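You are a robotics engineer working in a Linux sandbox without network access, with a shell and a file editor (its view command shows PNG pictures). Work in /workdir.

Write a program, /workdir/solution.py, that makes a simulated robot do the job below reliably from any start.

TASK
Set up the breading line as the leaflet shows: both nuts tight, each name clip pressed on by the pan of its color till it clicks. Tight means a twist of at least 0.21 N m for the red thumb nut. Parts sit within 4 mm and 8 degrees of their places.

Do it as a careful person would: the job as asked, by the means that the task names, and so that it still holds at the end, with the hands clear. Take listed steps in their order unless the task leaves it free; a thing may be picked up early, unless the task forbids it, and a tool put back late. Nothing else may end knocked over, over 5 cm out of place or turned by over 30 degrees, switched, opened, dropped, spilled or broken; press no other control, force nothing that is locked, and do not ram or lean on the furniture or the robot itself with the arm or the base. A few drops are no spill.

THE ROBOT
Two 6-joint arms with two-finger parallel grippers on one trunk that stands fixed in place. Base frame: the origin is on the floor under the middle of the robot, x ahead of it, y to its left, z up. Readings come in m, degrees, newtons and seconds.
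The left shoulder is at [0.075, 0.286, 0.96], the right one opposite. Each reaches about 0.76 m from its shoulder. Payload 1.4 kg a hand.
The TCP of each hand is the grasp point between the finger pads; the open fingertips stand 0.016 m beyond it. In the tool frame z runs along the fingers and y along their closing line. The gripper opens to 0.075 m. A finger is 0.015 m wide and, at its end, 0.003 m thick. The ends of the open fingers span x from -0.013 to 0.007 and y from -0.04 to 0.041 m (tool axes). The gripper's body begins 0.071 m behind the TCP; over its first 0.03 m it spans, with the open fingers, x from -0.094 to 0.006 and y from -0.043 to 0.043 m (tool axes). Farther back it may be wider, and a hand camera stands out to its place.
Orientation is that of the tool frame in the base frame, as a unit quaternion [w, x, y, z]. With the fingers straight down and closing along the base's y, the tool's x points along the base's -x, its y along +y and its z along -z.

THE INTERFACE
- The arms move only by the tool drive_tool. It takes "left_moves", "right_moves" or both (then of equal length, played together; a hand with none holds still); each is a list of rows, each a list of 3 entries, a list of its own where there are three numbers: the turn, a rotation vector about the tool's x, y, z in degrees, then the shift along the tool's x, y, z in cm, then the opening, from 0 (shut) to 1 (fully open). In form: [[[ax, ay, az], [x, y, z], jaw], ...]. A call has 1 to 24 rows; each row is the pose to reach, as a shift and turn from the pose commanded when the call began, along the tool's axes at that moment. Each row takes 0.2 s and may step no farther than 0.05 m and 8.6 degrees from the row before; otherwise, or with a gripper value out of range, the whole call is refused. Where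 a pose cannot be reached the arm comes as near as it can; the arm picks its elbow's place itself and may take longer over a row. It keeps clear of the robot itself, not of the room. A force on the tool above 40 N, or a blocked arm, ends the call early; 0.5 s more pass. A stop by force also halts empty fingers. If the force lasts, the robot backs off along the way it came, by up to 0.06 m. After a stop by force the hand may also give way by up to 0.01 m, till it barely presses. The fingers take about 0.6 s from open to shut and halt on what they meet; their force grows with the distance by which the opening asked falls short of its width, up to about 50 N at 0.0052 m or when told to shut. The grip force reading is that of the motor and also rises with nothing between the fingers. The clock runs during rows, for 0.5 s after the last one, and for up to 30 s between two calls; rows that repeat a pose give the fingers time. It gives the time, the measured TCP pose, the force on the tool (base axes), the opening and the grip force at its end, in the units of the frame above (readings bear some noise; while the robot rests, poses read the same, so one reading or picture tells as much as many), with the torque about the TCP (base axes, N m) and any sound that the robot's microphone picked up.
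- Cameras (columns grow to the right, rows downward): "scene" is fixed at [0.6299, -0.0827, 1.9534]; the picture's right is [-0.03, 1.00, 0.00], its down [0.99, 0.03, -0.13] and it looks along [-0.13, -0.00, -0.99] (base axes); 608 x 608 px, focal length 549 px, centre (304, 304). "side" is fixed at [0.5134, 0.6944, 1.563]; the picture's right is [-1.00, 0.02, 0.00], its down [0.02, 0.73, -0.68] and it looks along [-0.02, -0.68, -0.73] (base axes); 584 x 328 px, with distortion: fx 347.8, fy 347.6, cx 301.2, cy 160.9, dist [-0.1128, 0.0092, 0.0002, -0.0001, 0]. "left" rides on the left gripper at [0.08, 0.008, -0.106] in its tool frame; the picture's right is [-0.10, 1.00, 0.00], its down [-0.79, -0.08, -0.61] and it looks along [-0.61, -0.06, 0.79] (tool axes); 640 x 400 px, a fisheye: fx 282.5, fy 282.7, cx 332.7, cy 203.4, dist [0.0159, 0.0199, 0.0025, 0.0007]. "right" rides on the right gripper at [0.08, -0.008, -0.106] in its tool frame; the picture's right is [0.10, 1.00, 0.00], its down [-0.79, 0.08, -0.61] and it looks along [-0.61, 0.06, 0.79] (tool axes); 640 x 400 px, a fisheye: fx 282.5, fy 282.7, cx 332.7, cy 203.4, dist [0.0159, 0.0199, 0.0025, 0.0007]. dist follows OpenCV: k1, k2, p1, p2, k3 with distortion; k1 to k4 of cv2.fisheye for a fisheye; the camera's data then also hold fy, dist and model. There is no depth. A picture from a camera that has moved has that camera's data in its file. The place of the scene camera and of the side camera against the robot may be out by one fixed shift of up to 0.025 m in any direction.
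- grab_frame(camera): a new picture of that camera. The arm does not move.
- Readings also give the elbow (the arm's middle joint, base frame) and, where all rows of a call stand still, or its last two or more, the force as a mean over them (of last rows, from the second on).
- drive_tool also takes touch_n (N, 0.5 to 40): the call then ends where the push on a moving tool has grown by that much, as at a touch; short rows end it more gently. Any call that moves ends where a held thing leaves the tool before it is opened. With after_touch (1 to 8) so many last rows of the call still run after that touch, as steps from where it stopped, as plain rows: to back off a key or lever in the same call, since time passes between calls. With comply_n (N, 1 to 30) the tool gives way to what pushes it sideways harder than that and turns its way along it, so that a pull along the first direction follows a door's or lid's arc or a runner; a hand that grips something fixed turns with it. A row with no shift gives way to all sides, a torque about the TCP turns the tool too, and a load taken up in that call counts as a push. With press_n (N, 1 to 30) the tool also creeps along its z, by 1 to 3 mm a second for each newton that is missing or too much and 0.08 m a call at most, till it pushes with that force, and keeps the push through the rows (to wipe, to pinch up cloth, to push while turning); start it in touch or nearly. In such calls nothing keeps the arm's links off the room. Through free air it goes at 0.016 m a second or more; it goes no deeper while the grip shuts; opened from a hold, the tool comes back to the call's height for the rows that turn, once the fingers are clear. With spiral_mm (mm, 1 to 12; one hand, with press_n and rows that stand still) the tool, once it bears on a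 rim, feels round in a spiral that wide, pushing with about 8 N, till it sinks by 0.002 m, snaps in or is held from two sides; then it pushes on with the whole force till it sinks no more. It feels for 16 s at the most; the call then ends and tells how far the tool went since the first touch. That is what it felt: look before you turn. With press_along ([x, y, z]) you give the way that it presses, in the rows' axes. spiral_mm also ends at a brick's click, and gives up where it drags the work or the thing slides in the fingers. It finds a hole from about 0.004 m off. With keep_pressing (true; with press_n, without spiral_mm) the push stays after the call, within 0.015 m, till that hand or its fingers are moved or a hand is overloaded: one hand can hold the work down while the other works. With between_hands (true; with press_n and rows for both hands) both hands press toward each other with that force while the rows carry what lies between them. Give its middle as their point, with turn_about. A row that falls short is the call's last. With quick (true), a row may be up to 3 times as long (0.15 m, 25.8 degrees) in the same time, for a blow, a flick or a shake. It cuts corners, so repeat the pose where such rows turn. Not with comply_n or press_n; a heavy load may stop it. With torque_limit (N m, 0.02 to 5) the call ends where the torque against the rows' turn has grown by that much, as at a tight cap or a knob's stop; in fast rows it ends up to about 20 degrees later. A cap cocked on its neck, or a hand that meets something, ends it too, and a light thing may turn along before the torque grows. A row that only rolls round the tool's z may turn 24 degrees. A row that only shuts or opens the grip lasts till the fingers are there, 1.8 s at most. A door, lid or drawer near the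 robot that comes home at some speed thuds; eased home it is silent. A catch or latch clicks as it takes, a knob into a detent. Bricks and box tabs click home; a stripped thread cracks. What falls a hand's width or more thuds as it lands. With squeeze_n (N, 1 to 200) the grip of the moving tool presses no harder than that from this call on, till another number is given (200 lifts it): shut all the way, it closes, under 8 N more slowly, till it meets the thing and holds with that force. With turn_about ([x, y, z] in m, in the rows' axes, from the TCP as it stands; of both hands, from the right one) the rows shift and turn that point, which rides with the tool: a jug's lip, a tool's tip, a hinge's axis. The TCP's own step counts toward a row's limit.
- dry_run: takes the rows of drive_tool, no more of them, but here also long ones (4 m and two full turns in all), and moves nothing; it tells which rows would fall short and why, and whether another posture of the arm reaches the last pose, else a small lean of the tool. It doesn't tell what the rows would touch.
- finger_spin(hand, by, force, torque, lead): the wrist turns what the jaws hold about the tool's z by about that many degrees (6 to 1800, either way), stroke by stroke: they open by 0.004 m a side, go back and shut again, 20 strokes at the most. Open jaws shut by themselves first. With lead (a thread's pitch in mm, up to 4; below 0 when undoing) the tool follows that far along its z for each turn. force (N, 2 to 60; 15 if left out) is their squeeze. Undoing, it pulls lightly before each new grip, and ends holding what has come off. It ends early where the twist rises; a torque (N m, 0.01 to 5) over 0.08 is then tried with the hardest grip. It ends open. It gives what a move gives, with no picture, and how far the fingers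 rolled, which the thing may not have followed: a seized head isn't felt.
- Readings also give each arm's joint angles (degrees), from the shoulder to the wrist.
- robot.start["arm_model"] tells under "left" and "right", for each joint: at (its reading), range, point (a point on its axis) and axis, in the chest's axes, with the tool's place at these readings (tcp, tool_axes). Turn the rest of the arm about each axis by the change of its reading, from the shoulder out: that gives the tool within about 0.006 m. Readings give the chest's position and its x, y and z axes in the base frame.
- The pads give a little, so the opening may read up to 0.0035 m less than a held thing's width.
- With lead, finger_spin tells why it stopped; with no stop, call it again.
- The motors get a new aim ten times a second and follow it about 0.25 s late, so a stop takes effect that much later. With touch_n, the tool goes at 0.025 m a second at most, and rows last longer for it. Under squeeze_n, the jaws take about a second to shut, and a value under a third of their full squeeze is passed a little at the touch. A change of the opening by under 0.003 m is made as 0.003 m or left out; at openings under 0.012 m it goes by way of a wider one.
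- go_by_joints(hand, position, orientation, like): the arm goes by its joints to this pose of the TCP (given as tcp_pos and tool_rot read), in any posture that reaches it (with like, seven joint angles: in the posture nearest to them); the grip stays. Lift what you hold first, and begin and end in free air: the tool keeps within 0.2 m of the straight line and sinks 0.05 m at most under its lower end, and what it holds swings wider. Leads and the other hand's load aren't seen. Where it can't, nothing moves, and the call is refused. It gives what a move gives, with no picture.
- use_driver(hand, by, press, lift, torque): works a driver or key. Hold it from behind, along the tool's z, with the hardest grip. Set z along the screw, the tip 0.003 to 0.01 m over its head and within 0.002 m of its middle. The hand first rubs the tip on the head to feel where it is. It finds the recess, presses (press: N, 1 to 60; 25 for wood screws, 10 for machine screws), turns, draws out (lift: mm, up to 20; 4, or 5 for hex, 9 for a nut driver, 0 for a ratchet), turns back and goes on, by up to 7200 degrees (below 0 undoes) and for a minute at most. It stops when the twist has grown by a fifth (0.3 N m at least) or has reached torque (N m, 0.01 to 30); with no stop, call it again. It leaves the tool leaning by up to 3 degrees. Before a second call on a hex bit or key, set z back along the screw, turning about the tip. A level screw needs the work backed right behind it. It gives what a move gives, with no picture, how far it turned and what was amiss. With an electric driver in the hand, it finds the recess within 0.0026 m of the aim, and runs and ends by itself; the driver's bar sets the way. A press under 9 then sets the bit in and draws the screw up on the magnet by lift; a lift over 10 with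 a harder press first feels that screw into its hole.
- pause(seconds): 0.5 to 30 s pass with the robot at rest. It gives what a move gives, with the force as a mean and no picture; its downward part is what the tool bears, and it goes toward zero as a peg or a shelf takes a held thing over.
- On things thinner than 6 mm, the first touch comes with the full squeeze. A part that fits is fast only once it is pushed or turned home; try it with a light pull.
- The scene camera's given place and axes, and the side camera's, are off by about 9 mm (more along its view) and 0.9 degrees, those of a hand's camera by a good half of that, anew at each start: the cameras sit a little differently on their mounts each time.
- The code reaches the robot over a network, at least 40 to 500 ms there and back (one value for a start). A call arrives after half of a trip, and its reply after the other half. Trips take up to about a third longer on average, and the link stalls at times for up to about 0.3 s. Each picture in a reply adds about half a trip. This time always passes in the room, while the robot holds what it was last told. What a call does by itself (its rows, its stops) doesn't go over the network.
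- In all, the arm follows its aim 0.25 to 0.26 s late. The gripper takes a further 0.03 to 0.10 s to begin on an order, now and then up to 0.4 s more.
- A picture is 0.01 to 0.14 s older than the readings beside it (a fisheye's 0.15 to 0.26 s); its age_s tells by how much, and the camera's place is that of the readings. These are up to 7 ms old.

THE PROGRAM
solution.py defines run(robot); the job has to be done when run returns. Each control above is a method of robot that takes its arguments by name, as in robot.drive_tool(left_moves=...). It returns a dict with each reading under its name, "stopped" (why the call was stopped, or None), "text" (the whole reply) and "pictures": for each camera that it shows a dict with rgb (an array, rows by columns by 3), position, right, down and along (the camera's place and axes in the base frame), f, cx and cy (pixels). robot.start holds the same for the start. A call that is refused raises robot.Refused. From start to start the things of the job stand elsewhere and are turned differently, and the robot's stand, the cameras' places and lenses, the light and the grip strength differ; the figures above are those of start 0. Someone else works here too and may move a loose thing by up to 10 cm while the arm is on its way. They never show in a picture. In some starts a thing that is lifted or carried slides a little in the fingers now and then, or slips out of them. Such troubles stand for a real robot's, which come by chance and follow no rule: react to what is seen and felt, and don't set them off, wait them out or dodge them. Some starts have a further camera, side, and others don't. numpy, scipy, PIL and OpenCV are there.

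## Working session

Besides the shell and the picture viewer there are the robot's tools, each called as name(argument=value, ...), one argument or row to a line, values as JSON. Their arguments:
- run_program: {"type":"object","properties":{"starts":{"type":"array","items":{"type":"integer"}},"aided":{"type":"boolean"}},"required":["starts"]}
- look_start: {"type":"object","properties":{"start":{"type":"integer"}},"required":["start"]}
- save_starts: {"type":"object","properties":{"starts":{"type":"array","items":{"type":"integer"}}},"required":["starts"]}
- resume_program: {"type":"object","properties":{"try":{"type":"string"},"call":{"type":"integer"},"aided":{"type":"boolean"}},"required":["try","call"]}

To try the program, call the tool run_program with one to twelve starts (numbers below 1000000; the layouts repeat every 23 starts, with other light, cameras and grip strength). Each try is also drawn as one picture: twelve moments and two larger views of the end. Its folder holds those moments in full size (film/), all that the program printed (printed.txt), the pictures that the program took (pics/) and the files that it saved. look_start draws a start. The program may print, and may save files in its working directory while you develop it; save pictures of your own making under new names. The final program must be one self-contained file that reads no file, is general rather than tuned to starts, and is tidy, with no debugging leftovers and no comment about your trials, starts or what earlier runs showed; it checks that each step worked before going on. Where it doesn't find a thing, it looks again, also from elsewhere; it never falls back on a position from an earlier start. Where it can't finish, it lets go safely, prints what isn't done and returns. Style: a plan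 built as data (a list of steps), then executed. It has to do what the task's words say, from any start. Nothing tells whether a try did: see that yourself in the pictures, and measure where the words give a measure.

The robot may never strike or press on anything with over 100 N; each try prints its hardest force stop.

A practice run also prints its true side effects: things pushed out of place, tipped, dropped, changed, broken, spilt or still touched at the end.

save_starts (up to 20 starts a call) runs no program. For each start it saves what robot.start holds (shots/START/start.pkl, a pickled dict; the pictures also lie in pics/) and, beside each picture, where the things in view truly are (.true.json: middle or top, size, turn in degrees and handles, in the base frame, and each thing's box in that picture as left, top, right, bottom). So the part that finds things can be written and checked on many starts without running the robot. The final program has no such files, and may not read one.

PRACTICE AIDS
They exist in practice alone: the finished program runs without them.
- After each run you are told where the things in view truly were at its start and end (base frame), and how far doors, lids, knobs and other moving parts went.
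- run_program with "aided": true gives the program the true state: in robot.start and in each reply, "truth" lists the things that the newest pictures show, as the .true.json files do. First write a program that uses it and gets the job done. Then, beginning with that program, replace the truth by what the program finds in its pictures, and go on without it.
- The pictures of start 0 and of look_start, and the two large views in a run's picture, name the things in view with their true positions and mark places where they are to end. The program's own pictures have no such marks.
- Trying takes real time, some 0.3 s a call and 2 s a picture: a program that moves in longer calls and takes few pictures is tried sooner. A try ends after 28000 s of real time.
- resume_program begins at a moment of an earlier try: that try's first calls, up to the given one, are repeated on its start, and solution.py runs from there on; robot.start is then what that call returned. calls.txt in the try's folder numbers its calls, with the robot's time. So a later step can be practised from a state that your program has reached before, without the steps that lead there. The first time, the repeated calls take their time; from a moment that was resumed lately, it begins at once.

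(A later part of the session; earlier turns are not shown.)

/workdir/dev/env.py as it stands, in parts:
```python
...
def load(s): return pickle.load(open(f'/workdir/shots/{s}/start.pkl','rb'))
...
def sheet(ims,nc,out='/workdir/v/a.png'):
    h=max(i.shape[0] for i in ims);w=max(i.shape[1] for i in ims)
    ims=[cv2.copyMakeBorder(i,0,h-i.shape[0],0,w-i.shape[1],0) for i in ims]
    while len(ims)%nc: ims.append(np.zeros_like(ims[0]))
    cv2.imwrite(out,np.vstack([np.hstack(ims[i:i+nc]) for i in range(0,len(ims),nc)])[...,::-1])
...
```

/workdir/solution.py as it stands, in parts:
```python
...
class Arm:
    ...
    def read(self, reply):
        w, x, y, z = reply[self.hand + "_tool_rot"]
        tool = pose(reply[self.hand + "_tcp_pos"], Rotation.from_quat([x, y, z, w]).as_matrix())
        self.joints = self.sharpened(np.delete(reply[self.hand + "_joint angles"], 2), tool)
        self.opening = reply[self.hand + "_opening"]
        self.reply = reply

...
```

View /workdir/v/a.png

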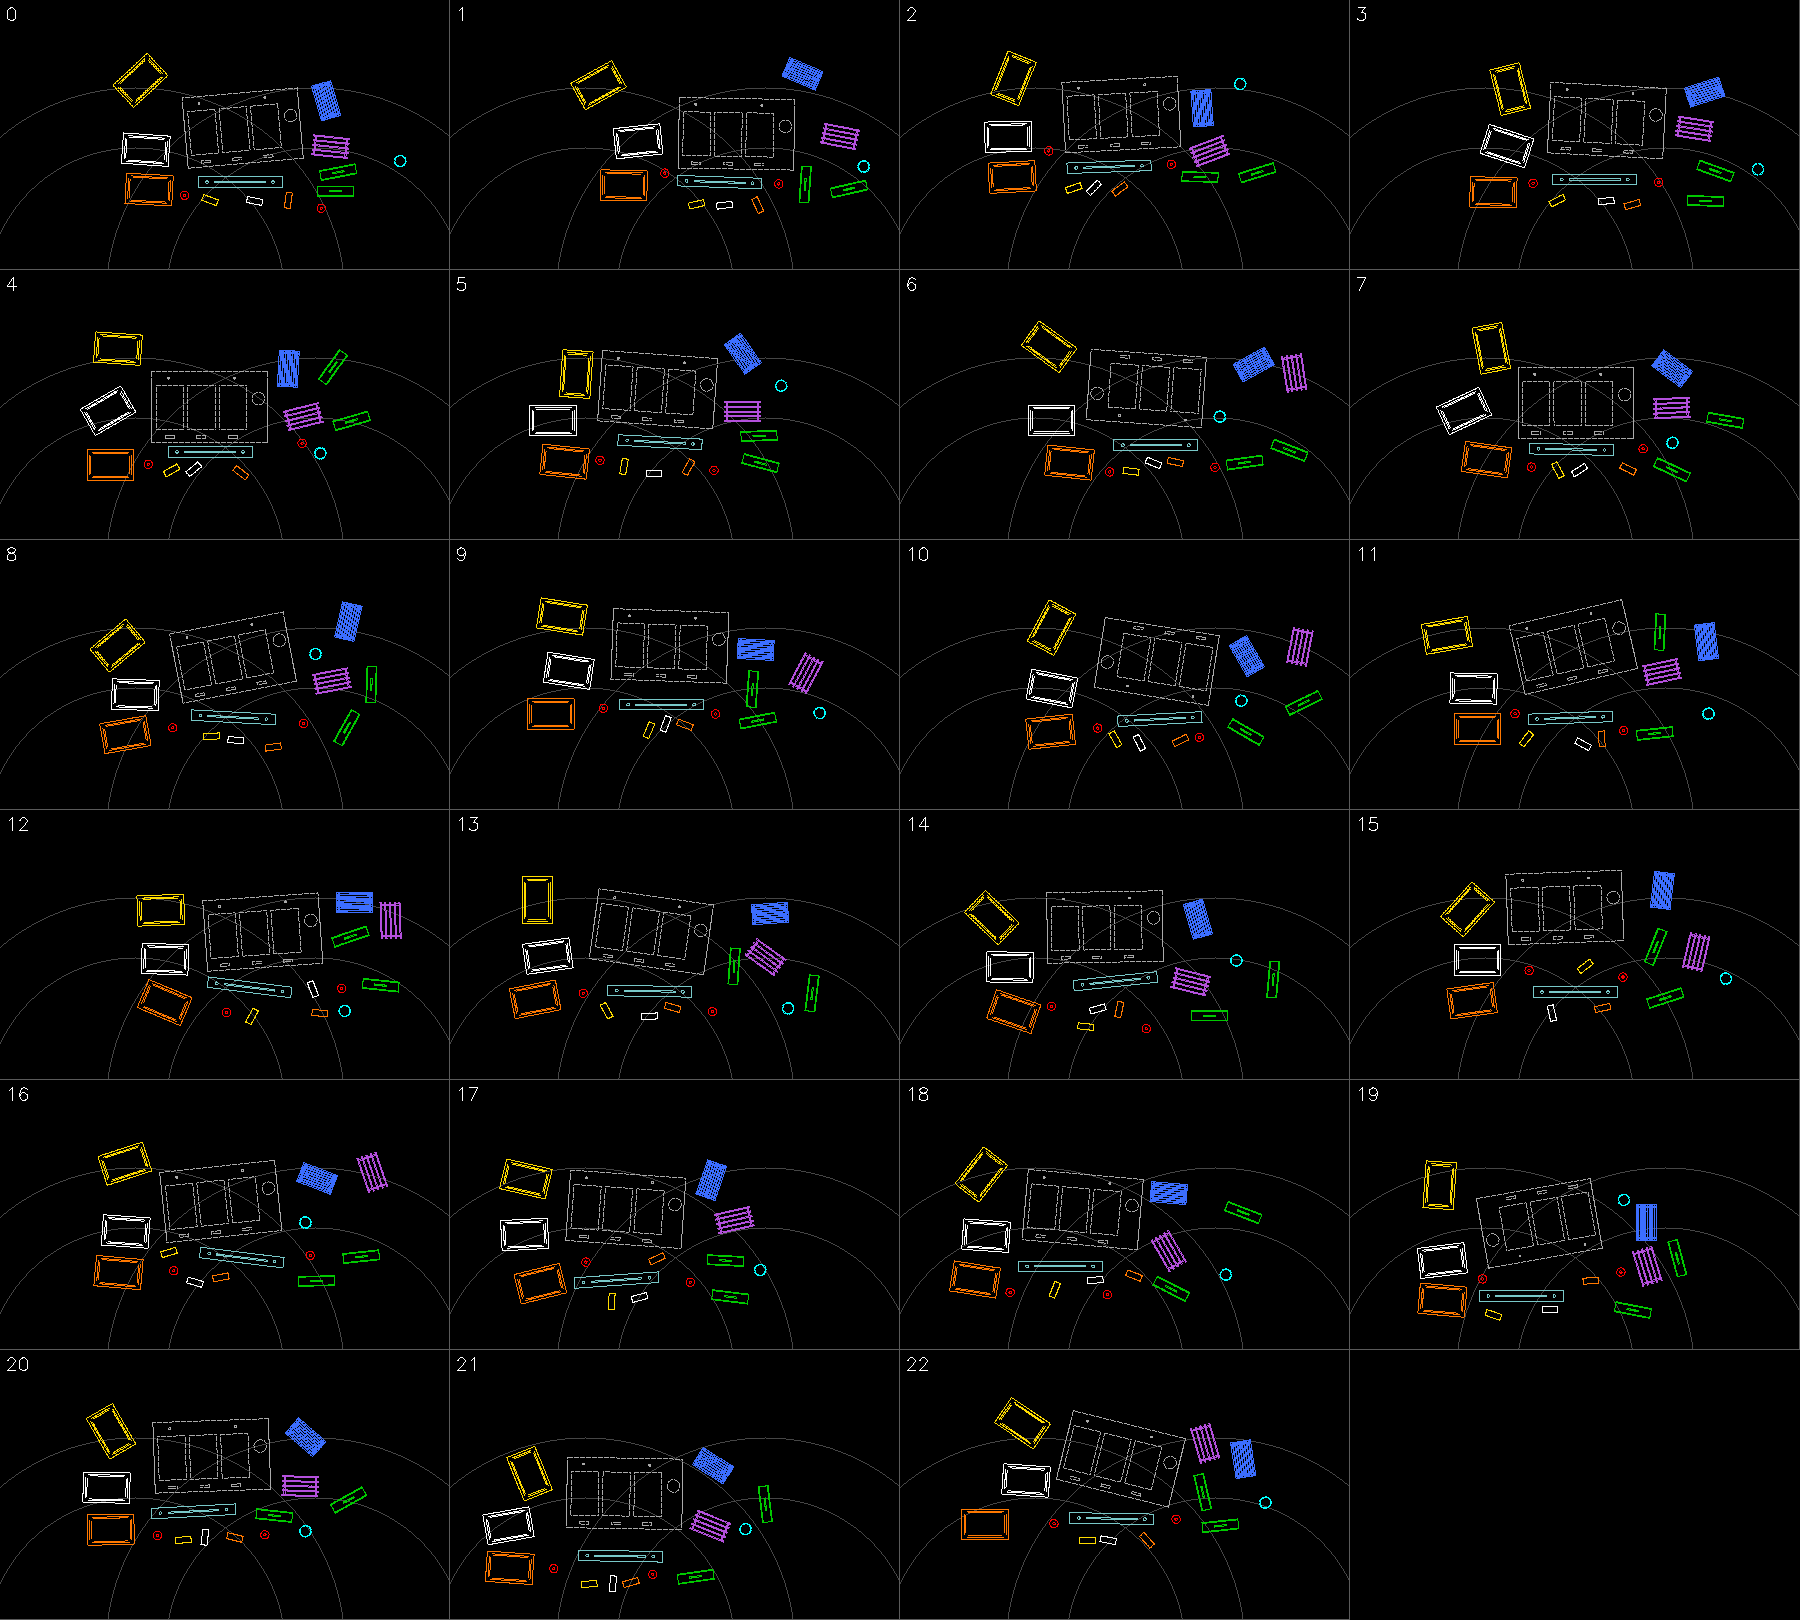

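```bash
cd /workdir && export OMP_NUM_THREADS=1 OPENBLAS_NUM_THREADS=1 && for r in runs/008_start21 runs/009_start21 runs/010_start21 runs/011_start21; do echo == $r; tail -22 $r/printed.txt | cut -c1-170; done; tail -25 runs/011_start21/solution.py; cat > /tmp/x.py <<'E'
exec(open('/workdir/dev/env.py').read())
sheet([cv2.resize(load(s)['pictures']['scene']['rgb'],None,fx=.5,fy=.5,interpolation=cv2.INTER_AREA) for s in range(0,40,2)],5)
E
python /tmp/x.py
```

```text
== runs/008_start21
(array([1.2144, 2.7584, 3.4   ]), array([-0.5525,  0.0707, -0.483 ])) [3.9, 0.1, 0.0]
1 (array([ -4.4856,   5.1584, -14.    ]), array([-0.0995,  2.1358, -0.3484])) [9.5, -1.1, -2.1] [-0.01, 0.03, -0.08] None [-0.677   2.2562 -0.9187  0.756  -0.6278 -0.9331
2 (array([ -4.5856,   4.9584, -14.1   ]), array([-0.1045,  2.1358, -0.2339])) [8.9, -1.7, -1.6] [-0.03, 0.05, -0.08] None [-0.6153  2.1087 -0.6414  0.5218 -0.6481 -0.8706
3 (array([  2.5144,   5.0584, -13.    ]), array([-0.3385,  0.6433, -0.1295])) [9.4, -0.2, -1.9] [0.0, 0.1, 0.0] None [-0.7633  2.0731 -0.7638 -0.8247 -0.4692 -0.8176]
4 (array([ 12.1144,   5.0584, -12.2   ]), array([-0.3486, -1.6521,  0.0995])) [9.9, -0.5, -2.6] [-0.03, 0.11, -0.02] None [-0.9213  1.9292 -0.9488 -2.7007 -0.0912 -0.8749
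5 (array([ 21.9144,   4.9584, -10.8   ]), array([-0.3535, -3.7183,  0.214 ])) [11.2, 0.6, -3.3] [-0.04, 0.16, -0.06] None [-0.9903  2.0267 -1.3967 -4.3553  0.2859 -0.7428
6 (array([31.9144,  4.5584, -8.1   ]), array([-0.5979, -6.0219,  0.5479])) [12.1, 0.0, -3.7] [-0.05, 0.16, -0.05] None [-1.1707  1.7988 -1.5751 -6.1546  0.6621 -0.7223]
7 (array([41.5144,  4.4584, -5.2   ]), array([-0.6026, -7.9712,  0.6622])) [12.3, 0.3, -2.2] [-0.02, 0.13, -0.02] None [-1.2633  1.6693 -1.9315 -7.6745  1.0373 -0.814 ]
8 (array([50.6144,  3.7584, -1.6   ]), array([-0.7281, -9.9465,  0.8874])) [13.3, 0.0, -1.8] [-0.07, 0.16, -0.04] None [-1.369   1.4559 -2.301  -8.9978  1.4114 -0.8186]
9 (array([58.7144,  3.2584,  2.    ]), array([ -0.9627, -11.9079,   0.9922])) [14.7, 0.2, -3.4] [-0.04, 0.14, -0.01] None [ -1.4887   1.0722  -2.3105 -10.5113   1.6843  -
10 (array([68.2144,  3.0584,  3.    ]), array([ -1.0784, -13.8862,   0.9882])) [15.6, 1.5, -3.8] [-0.04, 0.12, -0.09] None [ -1.7232   1.229   -2.4809 -12.5049   1.9561  
11 (array([73.2144,  2.0584,  5.4   ]), array([ -1.1979, -15.0349,   1.0976])) [16.0, 0.8, -3.6] [-0.07, 0.1, -0.07] None [ -1.6736   1.035   -2.6289 -13.2707   2.3265  -
12 (array([77.5144,  0.7584,  8.9   ]), array([ -1.4337, -15.9774,   1.2035])) [16.4, 0.7, -4.5] [-0.05, 0.08, -0.06] None [ -1.641    0.7977  -2.968  -13.7024   2.3956  
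13 (array([81.4144, -0.8416, 11.7   ]), array([ -1.6685, -16.7865,   1.3083])) [16.1, 1.2, -3.0] [-0.05, 0.0, -0.06] None [ -1.7267   0.523   -3.1094 -14.0953   2.4631  -
14 (array([85.6144, -2.0416, 14.1   ]), array([ -1.8998, -17.7299,   1.2993])) [16.2, 0.3, -2.0] [-0.09, -0.03, -0.07] None [ -1.7321   0.2164  -3.0623 -14.8453   2.6291 
== runs/009_start21
(array([ 4.5276,  1.1014, 14.5   ]), array([-0.7594, -1.136 , -0.5267])) [-0.1, 0.9, 1.2]
(array([ 3.9276, -2.0986, 12.3   ]), array([-1.1517, -1.2501,  0.0143])) 0.0144 56.0
1 [ 0.003 -0.002  0.012] [7.0, -2.2, 5.2] None [-0.5 -0.2 -2.4  0.  -0.6  0.3]
2 [ 0.002 -0.002  0.011] [8.5, -1.2, 5.8] None [-1.  -0.9 -2.7 -3.  -0.3  0.4]
3 [-0.001 -0.002  0.011] [9.9, -0.6, 6.9] None [-1.5 -1.8 -2.4 -7.8  0.5  0.3]
4 [-0.003 -0.002  0.01 ] [12.4, 1.2, 4.7] None [ -1.9  -1.9  -3.6 -12.7   2.3   0. ]
5 [-0.006 -0.001  0.008] [17.3, 0.4, 4.1] None [ -2.6  -1.6  -4.8 -18.3   4.1  -0.5]
6 [-0.02  -0.     0.007] [20.9, 1.1, 2.5] None [ -2.8  -1.8  -5.2 -23.6   6.7  -0. ]
7 [-0.053  0.002  0.004] [19.5, 1.4, 4.6] None [ -2.9  -2.2  -5.1 -24.3   8.2   1. ]
8 [-0.075  0.002  0.003] [19.4, 1.2, 5.1] None [ -2.9  -2.2  -5.5 -23.5   8.7   0.9]
9 [-0.086  0.003  0.003] [20.8, 1.9, 5.5] None [ -3.   -2.2  -6.1 -23.    9.3   0.6]
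10 [-0.099  0.003  0.003] [21.1, 0.9, 5.5] None [ -3.   -2.7  -5.9 -22.7   9.9   0.3]
11 [-0.104  0.003  0.003] [22.0, 2.2, 6.4] None [ -3.4  -2.8  -6.2 -23.3  10.5  -0.4]
12 [-0.116  0.003  0.002] [21.6, 2.7, 4.2] None [ -3.5  -3.1  -6.1 -23.5  11.1  -1. ]
13 [-0.129  0.003  0.   ] [21.2, 4.5, 5.9] None [ -3.6  -3.1  -6.1 -23.4  11.3  -1.3]
14 [-0.14   0.002  0.   ] [22.5, 4.5, 7.5] None [ -3.5  -3.   -6.3 -22.8  11.7  -1.5]
== runs/010_start21
-120 (array([-3.6,  4.2,  5. ]), array([-0.2291,  0.3969,  1.1809])) (array([ 1. , -3.5, -2.1]), array([-0.7436, -0.0298, -1.3792]))
-90 (array([-2.9, -2.9,  4.3]), array([-0.6483, -0.1621, -1.2966])) (array([ 1.1, -3.2, -1.8]), array([-0.8069, -0.0928, -1.4308]))
-45 (array([-2.9, -1.6,  4.8]), array([-0.8983, -0.3721, -1.1564])) (array([ 1.2, -2.9, -1.6]), array([-0.8069, -0.0928, -1.4308]))
0 (array([-2.3, -3.5, -0.1]), array([-0.3438,  0.3438, -1.375 ])) (array([ 1.3, -2.7, -1.4]), array([-0.8069, -0.1948, -1.3049]))
45 (array([-4.3, -2.3, -8.7]), array([ 0.3209,  1.6221, -1.4184])) (array([ 1.3, -2.5, -1.2]), array([-0.8069, -0.1948, -1.3049]))
90 (array([-2.2,  0.8, -7.7]), array([ 0.3243,  1.4593, -2.9998])) (array([ 1.3, -2.4, -1. ]), array([-0.7436, -0.2337, -1.1274]))
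== runs/011_start21
def fk(h,q):
    s=SIDE[h]; q=[q[0],q[1],*q[3:]] if len(q)==7 else q
    R=Rz(-s*q[0]); p=np.array([0.06,0.3*s,0.96])+R@[0.02,0,0]
    R=R@Ry(q[1]); p=p+R@[0,0,L1]; R=R@Ry(q[2]); p=p+R@[-0.06,0,0.245]
    R=R@Ry(q[3]); p=p+R@[0,0,0.074]; R=R@Rx(-s*(q[4]-90))@Rz(-s*q[5])
    return p+R@[0.044,0,0.1663],R
def ik(h,p,R):
    s=SIDE[h]; c=np.asarray(p)-R@[0.044,0,0.1663]-[0.06,0.3*s,0.96]
    t=np.degrees(np.arctan2(c[1],c[0])); M=Rz(-t)@R
    a=-np.degrees(np.arcsin(np.clip(M[1,2],-1,1))); phi=np.arctan2(M[0,2],M[2,2])%(2*np.pi)
    r=np.degrees(np.arctan2(M[1,0],M[1,1]))
    u=np.hypot(c[0],c[1])-0.02-0.074*np.sin(phi); v=c[2]-0.074*np.cos(phi)
    d=np.hypot(u,v); e=np.arccos(np.clip((d*d-L1*L1-L2*L2)/(2*L1*L2),-1,1))
    q2=np.arctan2(u,v)-np.arctan2(L2*np.sin(e),L1+L2*np.cos(e)); q3=e+BEND
    return np.array([-s*t,np.degrees(q2),np.degrees(q3),np.degrees(phi-q2-q3),90-s*a,-s*r]),L1+L2-d
def run(robot):
    x=X(robot)
    x.move('right',[0.35,-0.3,1.0],ori(0,0))
    x.move('left',[0.40,0.25,0.95],ori(0,0))
    x.move('right',[0.40,-0.2,1.0],ori(45,60))
    x.move('right',[0.40,-0.08,1.04],ori(90,72),hold=4)
    for yaw in(-90,-45,0,45,90):
        x.move('left',[0.40,0.01,0.94],ori(yaw,0),jaw=1.,hold=4); x.grab('right')
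    x.move('left',[0.40,0.01,0.94],ori(90,0),jaw=0.,hold=6); x.grab('right')
    x.save()
```

View /workdir/v/a.png

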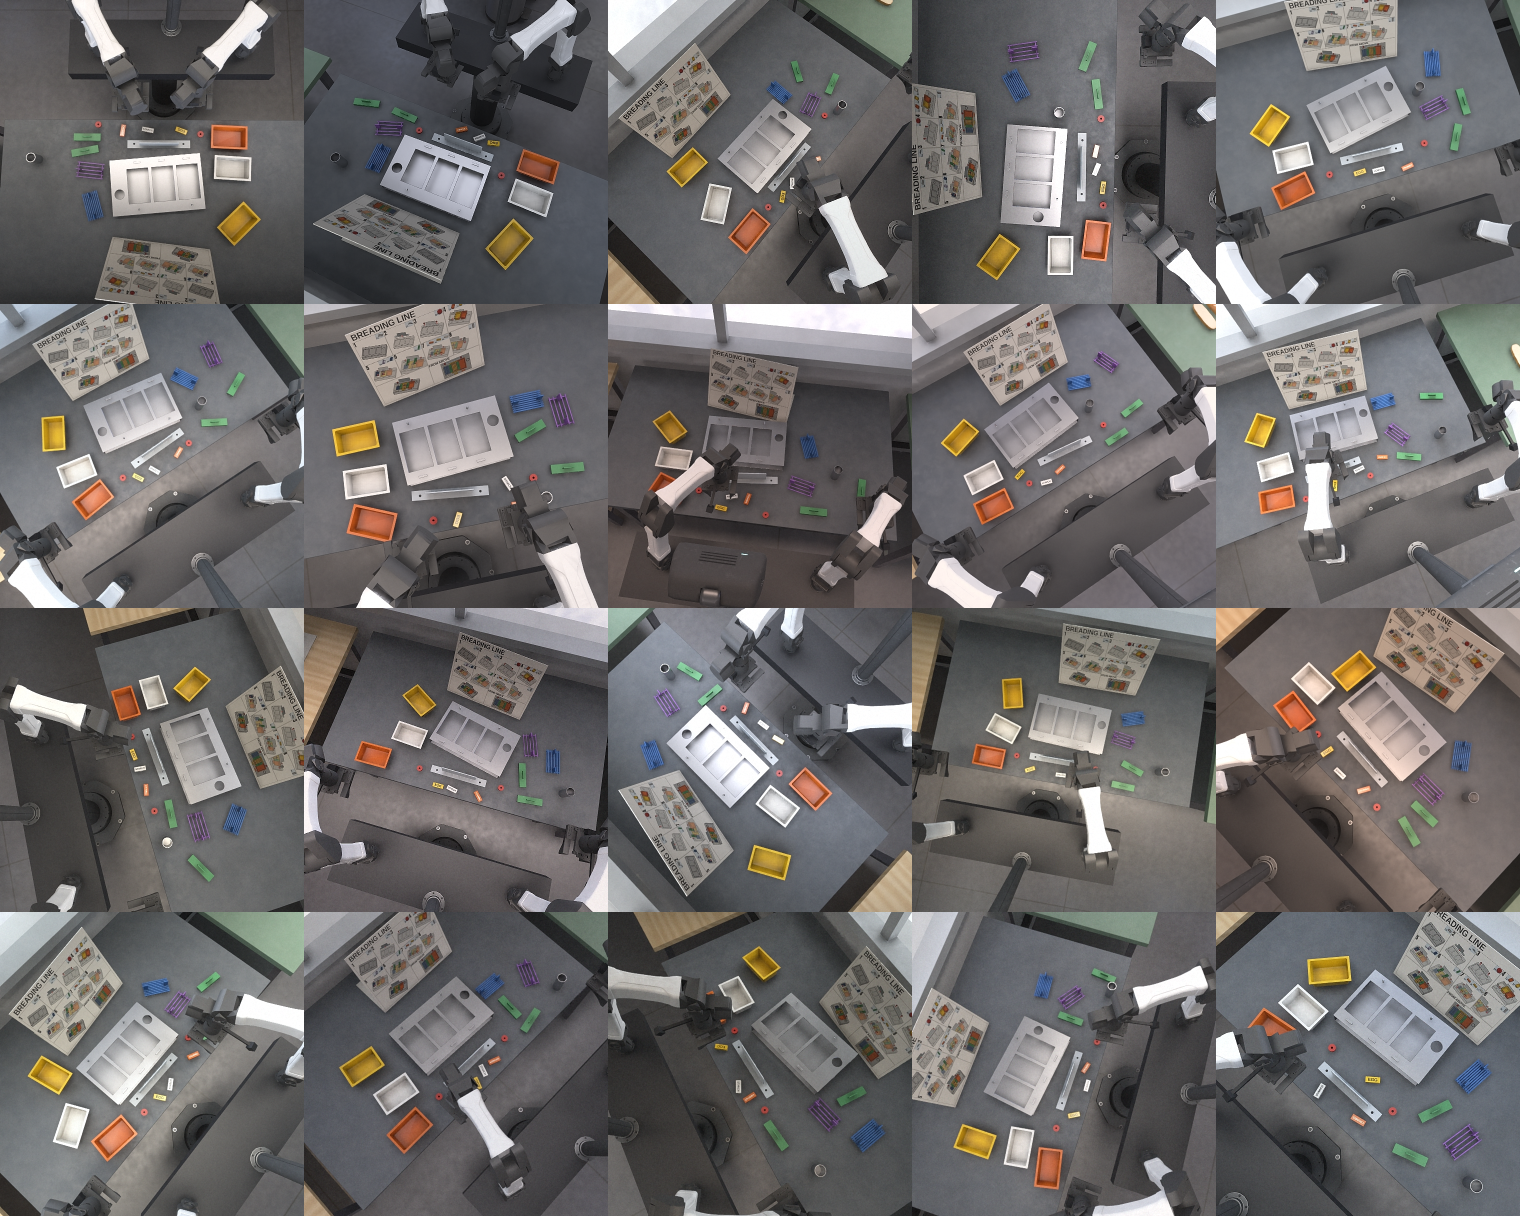

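```bash
cd /workdir && wc -l src/*.py dev/*.py && cat src/a_geo.py src/b_shapes.py src/c_kin.py
```

```text
    88 src/a_geo.py
    98 src/b_shapes.py
    54 src/c_kin.py
   197 src/d_view.py
    49 src/e_gripper.py
   217 src/f_arm.py
   106 src/g_parts.py
    99 src/h_find.py
    67 src/i_world.py
    41 src/j_terrain.py
    34 src/k_choose.py
    77 src/l_handle.py
    15 dev/cam.py
    17 dev/close.py
    46 dev/dims.py
    45 dev/dims2.py
    21 dev/dims3.py
    22 dev/e1.py
    19 dev/e10.py
    17 dev/e11.py
     9 dev/e12.py
    17 dev/e13.py
    10 dev/e2.py
    18 dev/e3.py
    31 dev/e4.py
    12 dev/e5.py
    26 dev/e6.py
    20 dev/e7.py
    27 dev/e8.py
    23 dev/e9.py
    57 dev/env.py
    69 dev/fingerfit.py
    13 dev/fits.py
    10 dev/jl.py
    18 dev/kin.py
    19 dev/layouts.py
     9 dev/mk.py
    44 dev/models.py
    25 dev/offline.py
    14 dev/plot.py
    15 dev/t_find.py
    22 dev/t_look.py
    67 dev/wrap.py
    39 dev/xlib.py
  1943 total
"""Sets up the breading line as its leaflet shows, with two soft arms and their cameras."""
import itertools

import cv2
import numpy as np
from scipy.spatial.transform import Rotation

MM = 0.001
DEG = np.pi / 180
TABLE = 0.74
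EX, EY, EZ = np.eye(3)


# ---------------------------------------------------------------- geometry

def turn(vector):
    """The rotation matrix of a rotation vector in radians."""
    return cv2.Rodrigues(np.asarray(vector, float))[0]


def turn_vector(matrix):
    return Rotation.from_matrix(matrix).as_rotvec()


def rot_x(degrees):
    return turn(EX * degrees * DEG)


def rot_y(degrees):
    return turn(EY * degrees * DEG)


def rot_z(degrees):
    return turn(EZ * degrees * DEG)


def pose(position=(0, 0, 0), rotation=np.eye(3)):
    matrix = np.eye(4)
    matrix[:3, :3], matrix[:3, 3] = rotation, position
    return matrix


def flat_pose(x, y, yaw, z=TABLE):
    return pose((x, y, z), rot_z(yaw))


def inverse(matrix):
    return pose(-matrix[:3, :3].T @ matrix[:3, 3], matrix[:3, :3].T)


def apply(matrix, points):
    return np.asarray(points, float) @ matrix[:3, :3].T + matrix[:3, 3]


def nudge(matrix, step):
    """The pose shifted by step[:3] and turned about its own origin by step[3:], in outer axes."""
    return pose(matrix[:3, 3] + step[:3], turn(step[3:]) @ matrix[:3, :3])


def raised(matrix, height):
    return pose(matrix[:3, 3] + EZ * height, matrix[:3, :3])


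def gap(target, start):
    """The step that nudges start onto target."""
    return np.r_[target[:3, 3] - start[:3, 3], turn_vector(target[:3, :3] @ start[:3, :3].T)]


def yaw_of(matrix):
    return np.arctan2(matrix[1, 0], matrix[0, 0]) / DEG


def tilt_of(matrix):
    return np.arccos(np.clip(matrix[2, 2], -1, 1)) / DEG


def wrap(degrees, period=360):
    return (degrees + period / 2) % period - period / 2


def length(vector):
    return np.linalg.norm(vector, axis=-1)


def unit(vector):
    return vector / (length(vector)[..., None] + 1e-12)


# ---------------------------------------------------------------- shapes of the parts

def ring(x, y, z, radius, count=32):
    angle = np.linspace(0, 2 * np.pi, count + 1)
    return np.c_[x + radius * np.cos(angle), y + radius * np.sin(angle), np.full(count + 1, z)]


def rounded(half_x, half_y, z, radius):
    """The four straight sides of a rectangle with rounded corners."""
    sides = [[(s * half_x, radius - half_y, z), (s * half_x, half_y - radius, z)] for s in (-1, 1)]
    return sides + [[(radius - half_x, s * half_y, z), (half_x - radius, s * half_y, z)] for s in (-1, 1)]


class Shape:
    """A rigid thing, given in mm: boxes (x0, x1, y0, y1, z0, z1) whose edges show, upright posts
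    (x, y, radius, z0, z1), further lines, and blocks that only hide what lies behind them."""

    def __init__(self, boxes=(), posts=(), lines=(), blocks=(), spacing=2.0):
        self.posts = np.reshape(posts, (-1, 5)) * MM
        solids = np.reshape(list(boxes) + list(blocks), (-1, 3, 2)) * MM
        self.low, self.high = solids[:, :, 0], solids[:, :, 1]
        self.spacing = spacing * MM
        edges = [self._box_edges(box) for box in solids[:len(boxes)]]
        rims = [ring(x, y, z, radius) for x, y, radius, *ends in posts for z in ends]
        for line in list(lines) + rims:
            line = np.array(line) * MM
            edges += [self._samples(a, b) for a, b in zip(line, line[1:])]
        self.points = np.vstack([points for points, _ in edges])
        self.steps = np.vstack([steps for _, steps in edges])
        self.bounds = np.array([self.points.min(0), self.points.max(0)])

    def _samples(self, start, end):
        count = max(1, round(float(length(end - start)) / self.spacing))
        step = (end - start) / count
        return start + np.outer(np.arange(count) + 0.5, step), np.tile(step, (count, 1))

    def _box_edges(self, box):
        """Samples of a box's edges, without those that lie flush with or inside other boxes."""
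        points, steps = [], []
        for axis, side_a, side_b in itertools.product(range(3), (0, 1), (0, 1)):
            a, b = (axis + 1) % 3, (axis + 2) % 3
            ends = np.zeros((2, 3))
            ends[:, axis], ends[:, a], ends[:, b] = box[axis], box[a, side_a], box[b, side_b]
            along, step = self._samples(*ends)
            filled = sum(self.distance(along + 1e-4 * (i * np.eye(3)[a] + j * np.eye(3)[b])) < 0
                         for i in (-1, 1) for j in (-1, 1))
            points.append(along[filled == 1])
            steps.append(step[filled == 1])
        return np.vstack(points), np.vstack(steps)

    def distance(self, points):
        """The distance of points from the solid, below zero inside it."""
        points = points[:, None]
        beyond = np.maximum(self.low - points, points - self.high)
        x, y, radius, bottom, top = self.posts.T
        radial = np.hypot(points[..., 0] - x, points[..., 1] - y) - radius
        axial = np.maximum(bottom - points[..., 2], points[..., 2] - top)
        parts = [length(np.maximum(b, 0)) + np.minimum(b.max(-1), 0)
                 for b in (beyond, np.stack([radial, axial], -1))]
        return np.hstack(parts).min(1)

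    def edges(self, eye):
        """Edge samples and their steps, with the outlines of the posts as seen from eye."""
        points, steps = [self.points], [self.steps]
        for x, y, radius, bottom, top in self.posts:
            toward = eye[:2] - (x, y)
            spread = np.arccos(min(1.0, radius / length(toward)))
            for angle in np.arctan2(toward[1], toward[0]) + np.array([-spread, spread]):
                foot = np.array([x + radius * np.cos(angle), y + radius * np.sin(angle), bottom])
                along, step = self._samples(foot, foot + EZ * (top - bottom))
                points.append(along)
                steps.append(step)
        return np.vstack(points), np.vstack(steps)

    def hides(self, eye, points, margin=-0.2 * MM):
        """Whether the solid, grown by margin, lies between eye and each of the points."""
        rays = points - eye
        rays[np.abs(rays) < 1e-9] = 1e-9
        hidden = np.zeros(len(points), bool)
        near = np.flatnonzero(crosses(eye, rays, self.bounds[:1] - 0.01, self.bounds[1:] + 0.01)[:, 0])
        rays = rays[near]
        hit = crosses(eye, rays, self.low - margin, self.high + margin).any(1)
        for x, y, radius, bottom, top in self.posts:
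            spans = np.clip((np.array([[bottom - margin], [top + margin]]) - eye[2]) / rays[:, 2], 0, 1)
            first, last = spans.min(0), spans.max(0)
            offset = eye[:2] - (x, y)
            closest = np.clip(-(rays[:, :2] @ offset) / (rays[:, :2] ** 2).sum(1), first, last)
            hit |= (last > first) & (length(offset + closest[:, None] * rays[:, :2]) < radius + margin)
        hidden[near] = hit
        return hidden


def crosses(eye, rays, low, high):
    """For each ray from eye and each box, whether the ray enters the box before its own end."""
    a, b = (low - eye) / rays[:, None], (high - eye) / rays[:, None]
    return np.maximum(np.minimum(a, b).max(-1), 0) < np.minimum(np.maximum(a, b).min(-1), 1)


# ---------------------------------------------------------------- kinematics of one arm

SIDE = {"left": 1.0, "right": -1.0}
FOOT = np.array([0.06, 0.3, 0.96])
UPPER_ARM, FOREARM, WRIST = 0.264, np.array([-0.06, 0, 0.245]), 0.074
HAND = np.array([0.044, 0, 0.1663])
JOINT_RANGE = np.array([[-148, 173], [-88, 118], [2, 175], [-88, 88], [2, 178], [-118, 118]], float)
FINGERS_DOWN = np.diag([-1.0, 1.0, -1.0])


def joint_frames(hand, joints):
    """The tool's pose at these joint angles, with a point on each joint's axis and that axis."""
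    side = SIDE[hand]
    links = [(FOOT * (1, side, 1), -side * EZ), (0.02 * EX, EY), (UPPER_ARM * EZ, EY),
             (FOREARM, EY), (WRIST * EZ, -side * EX), (0 * EZ, -side * EZ)]
    point, rotation, points, axes = np.zeros(3), np.eye(3), [], []
    for (offset, axis), angle in zip(links, np.asarray(joints) - (0, 0, 0, 0, 90, 0)):
        point = point + rotation @ offset
        points.append(point)
        axes.append(rotation @ axis)
        rotation = rotation @ turn(axis * angle * DEG)
    return pose(point + rotation @ HAND, rotation), np.array(points), np.array(axes)


def forward(hand, joints):
    return joint_frames(hand, joints)[0]


def tool_jacobian(hand, joints):
    """The tool's shift and turn for one degree of each joint."""
    tool, points, axes = joint_frames(hand, joints)
    return np.hstack([np.cross(axes, tool[:3, 3] - points), axes]).T * DEG


def backward(hand, tool):
    """The joint angles for tool poses (one or many), and how much of the arm's length is to spare."""
    side, rotation = SIDE[hand], tool[..., :3, :3]
    x, y, z = np.moveaxis(tool[..., :3, 3] - rotation @ HAND - FOOT * (1, side, 1), -1, 0)
    swing = np.arctan2(y, x)
    cos, sin = np.cos(swing)[..., None], np.sin(swing)[..., None]
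    ahead = cos * rotation[..., 0, :] + sin * rotation[..., 1, :]
    across = cos * rotation[..., 1, :] - sin * rotation[..., 0, :]
    pitch = np.arctan2(ahead[..., 2], rotation[..., 2, 2]) % (2 * np.pi)
    out, up = np.hypot(x, y) - 0.02 - WRIST * np.sin(pitch), z - WRIST * np.cos(pitch)
    span, forearm = np.hypot(out, up), length(FOREARM)
    bend = np.arccos(np.clip((span ** 2 - UPPER_ARM ** 2 - forearm ** 2) / (2 * UPPER_ARM * forearm), -1, 1))
    shoulder = np.arctan2(out, up) - np.arctan2(forearm * np.sin(bend), UPPER_ARM + forearm * np.cos(bend))
    elbow = bend + np.arctan2(-FOREARM[0], FOREARM[2])
    joints = [-side * swing, shoulder, elbow, pitch - shoulder - elbow,
              np.pi / 2 + side * np.arcsin(np.clip(across[..., 2], -1, 1)),
              -side * np.arctan2(across[..., 0], across[..., 1])]
    return np.stack(joints, -1) / DEG, UPPER_ARM + forearm - span
```

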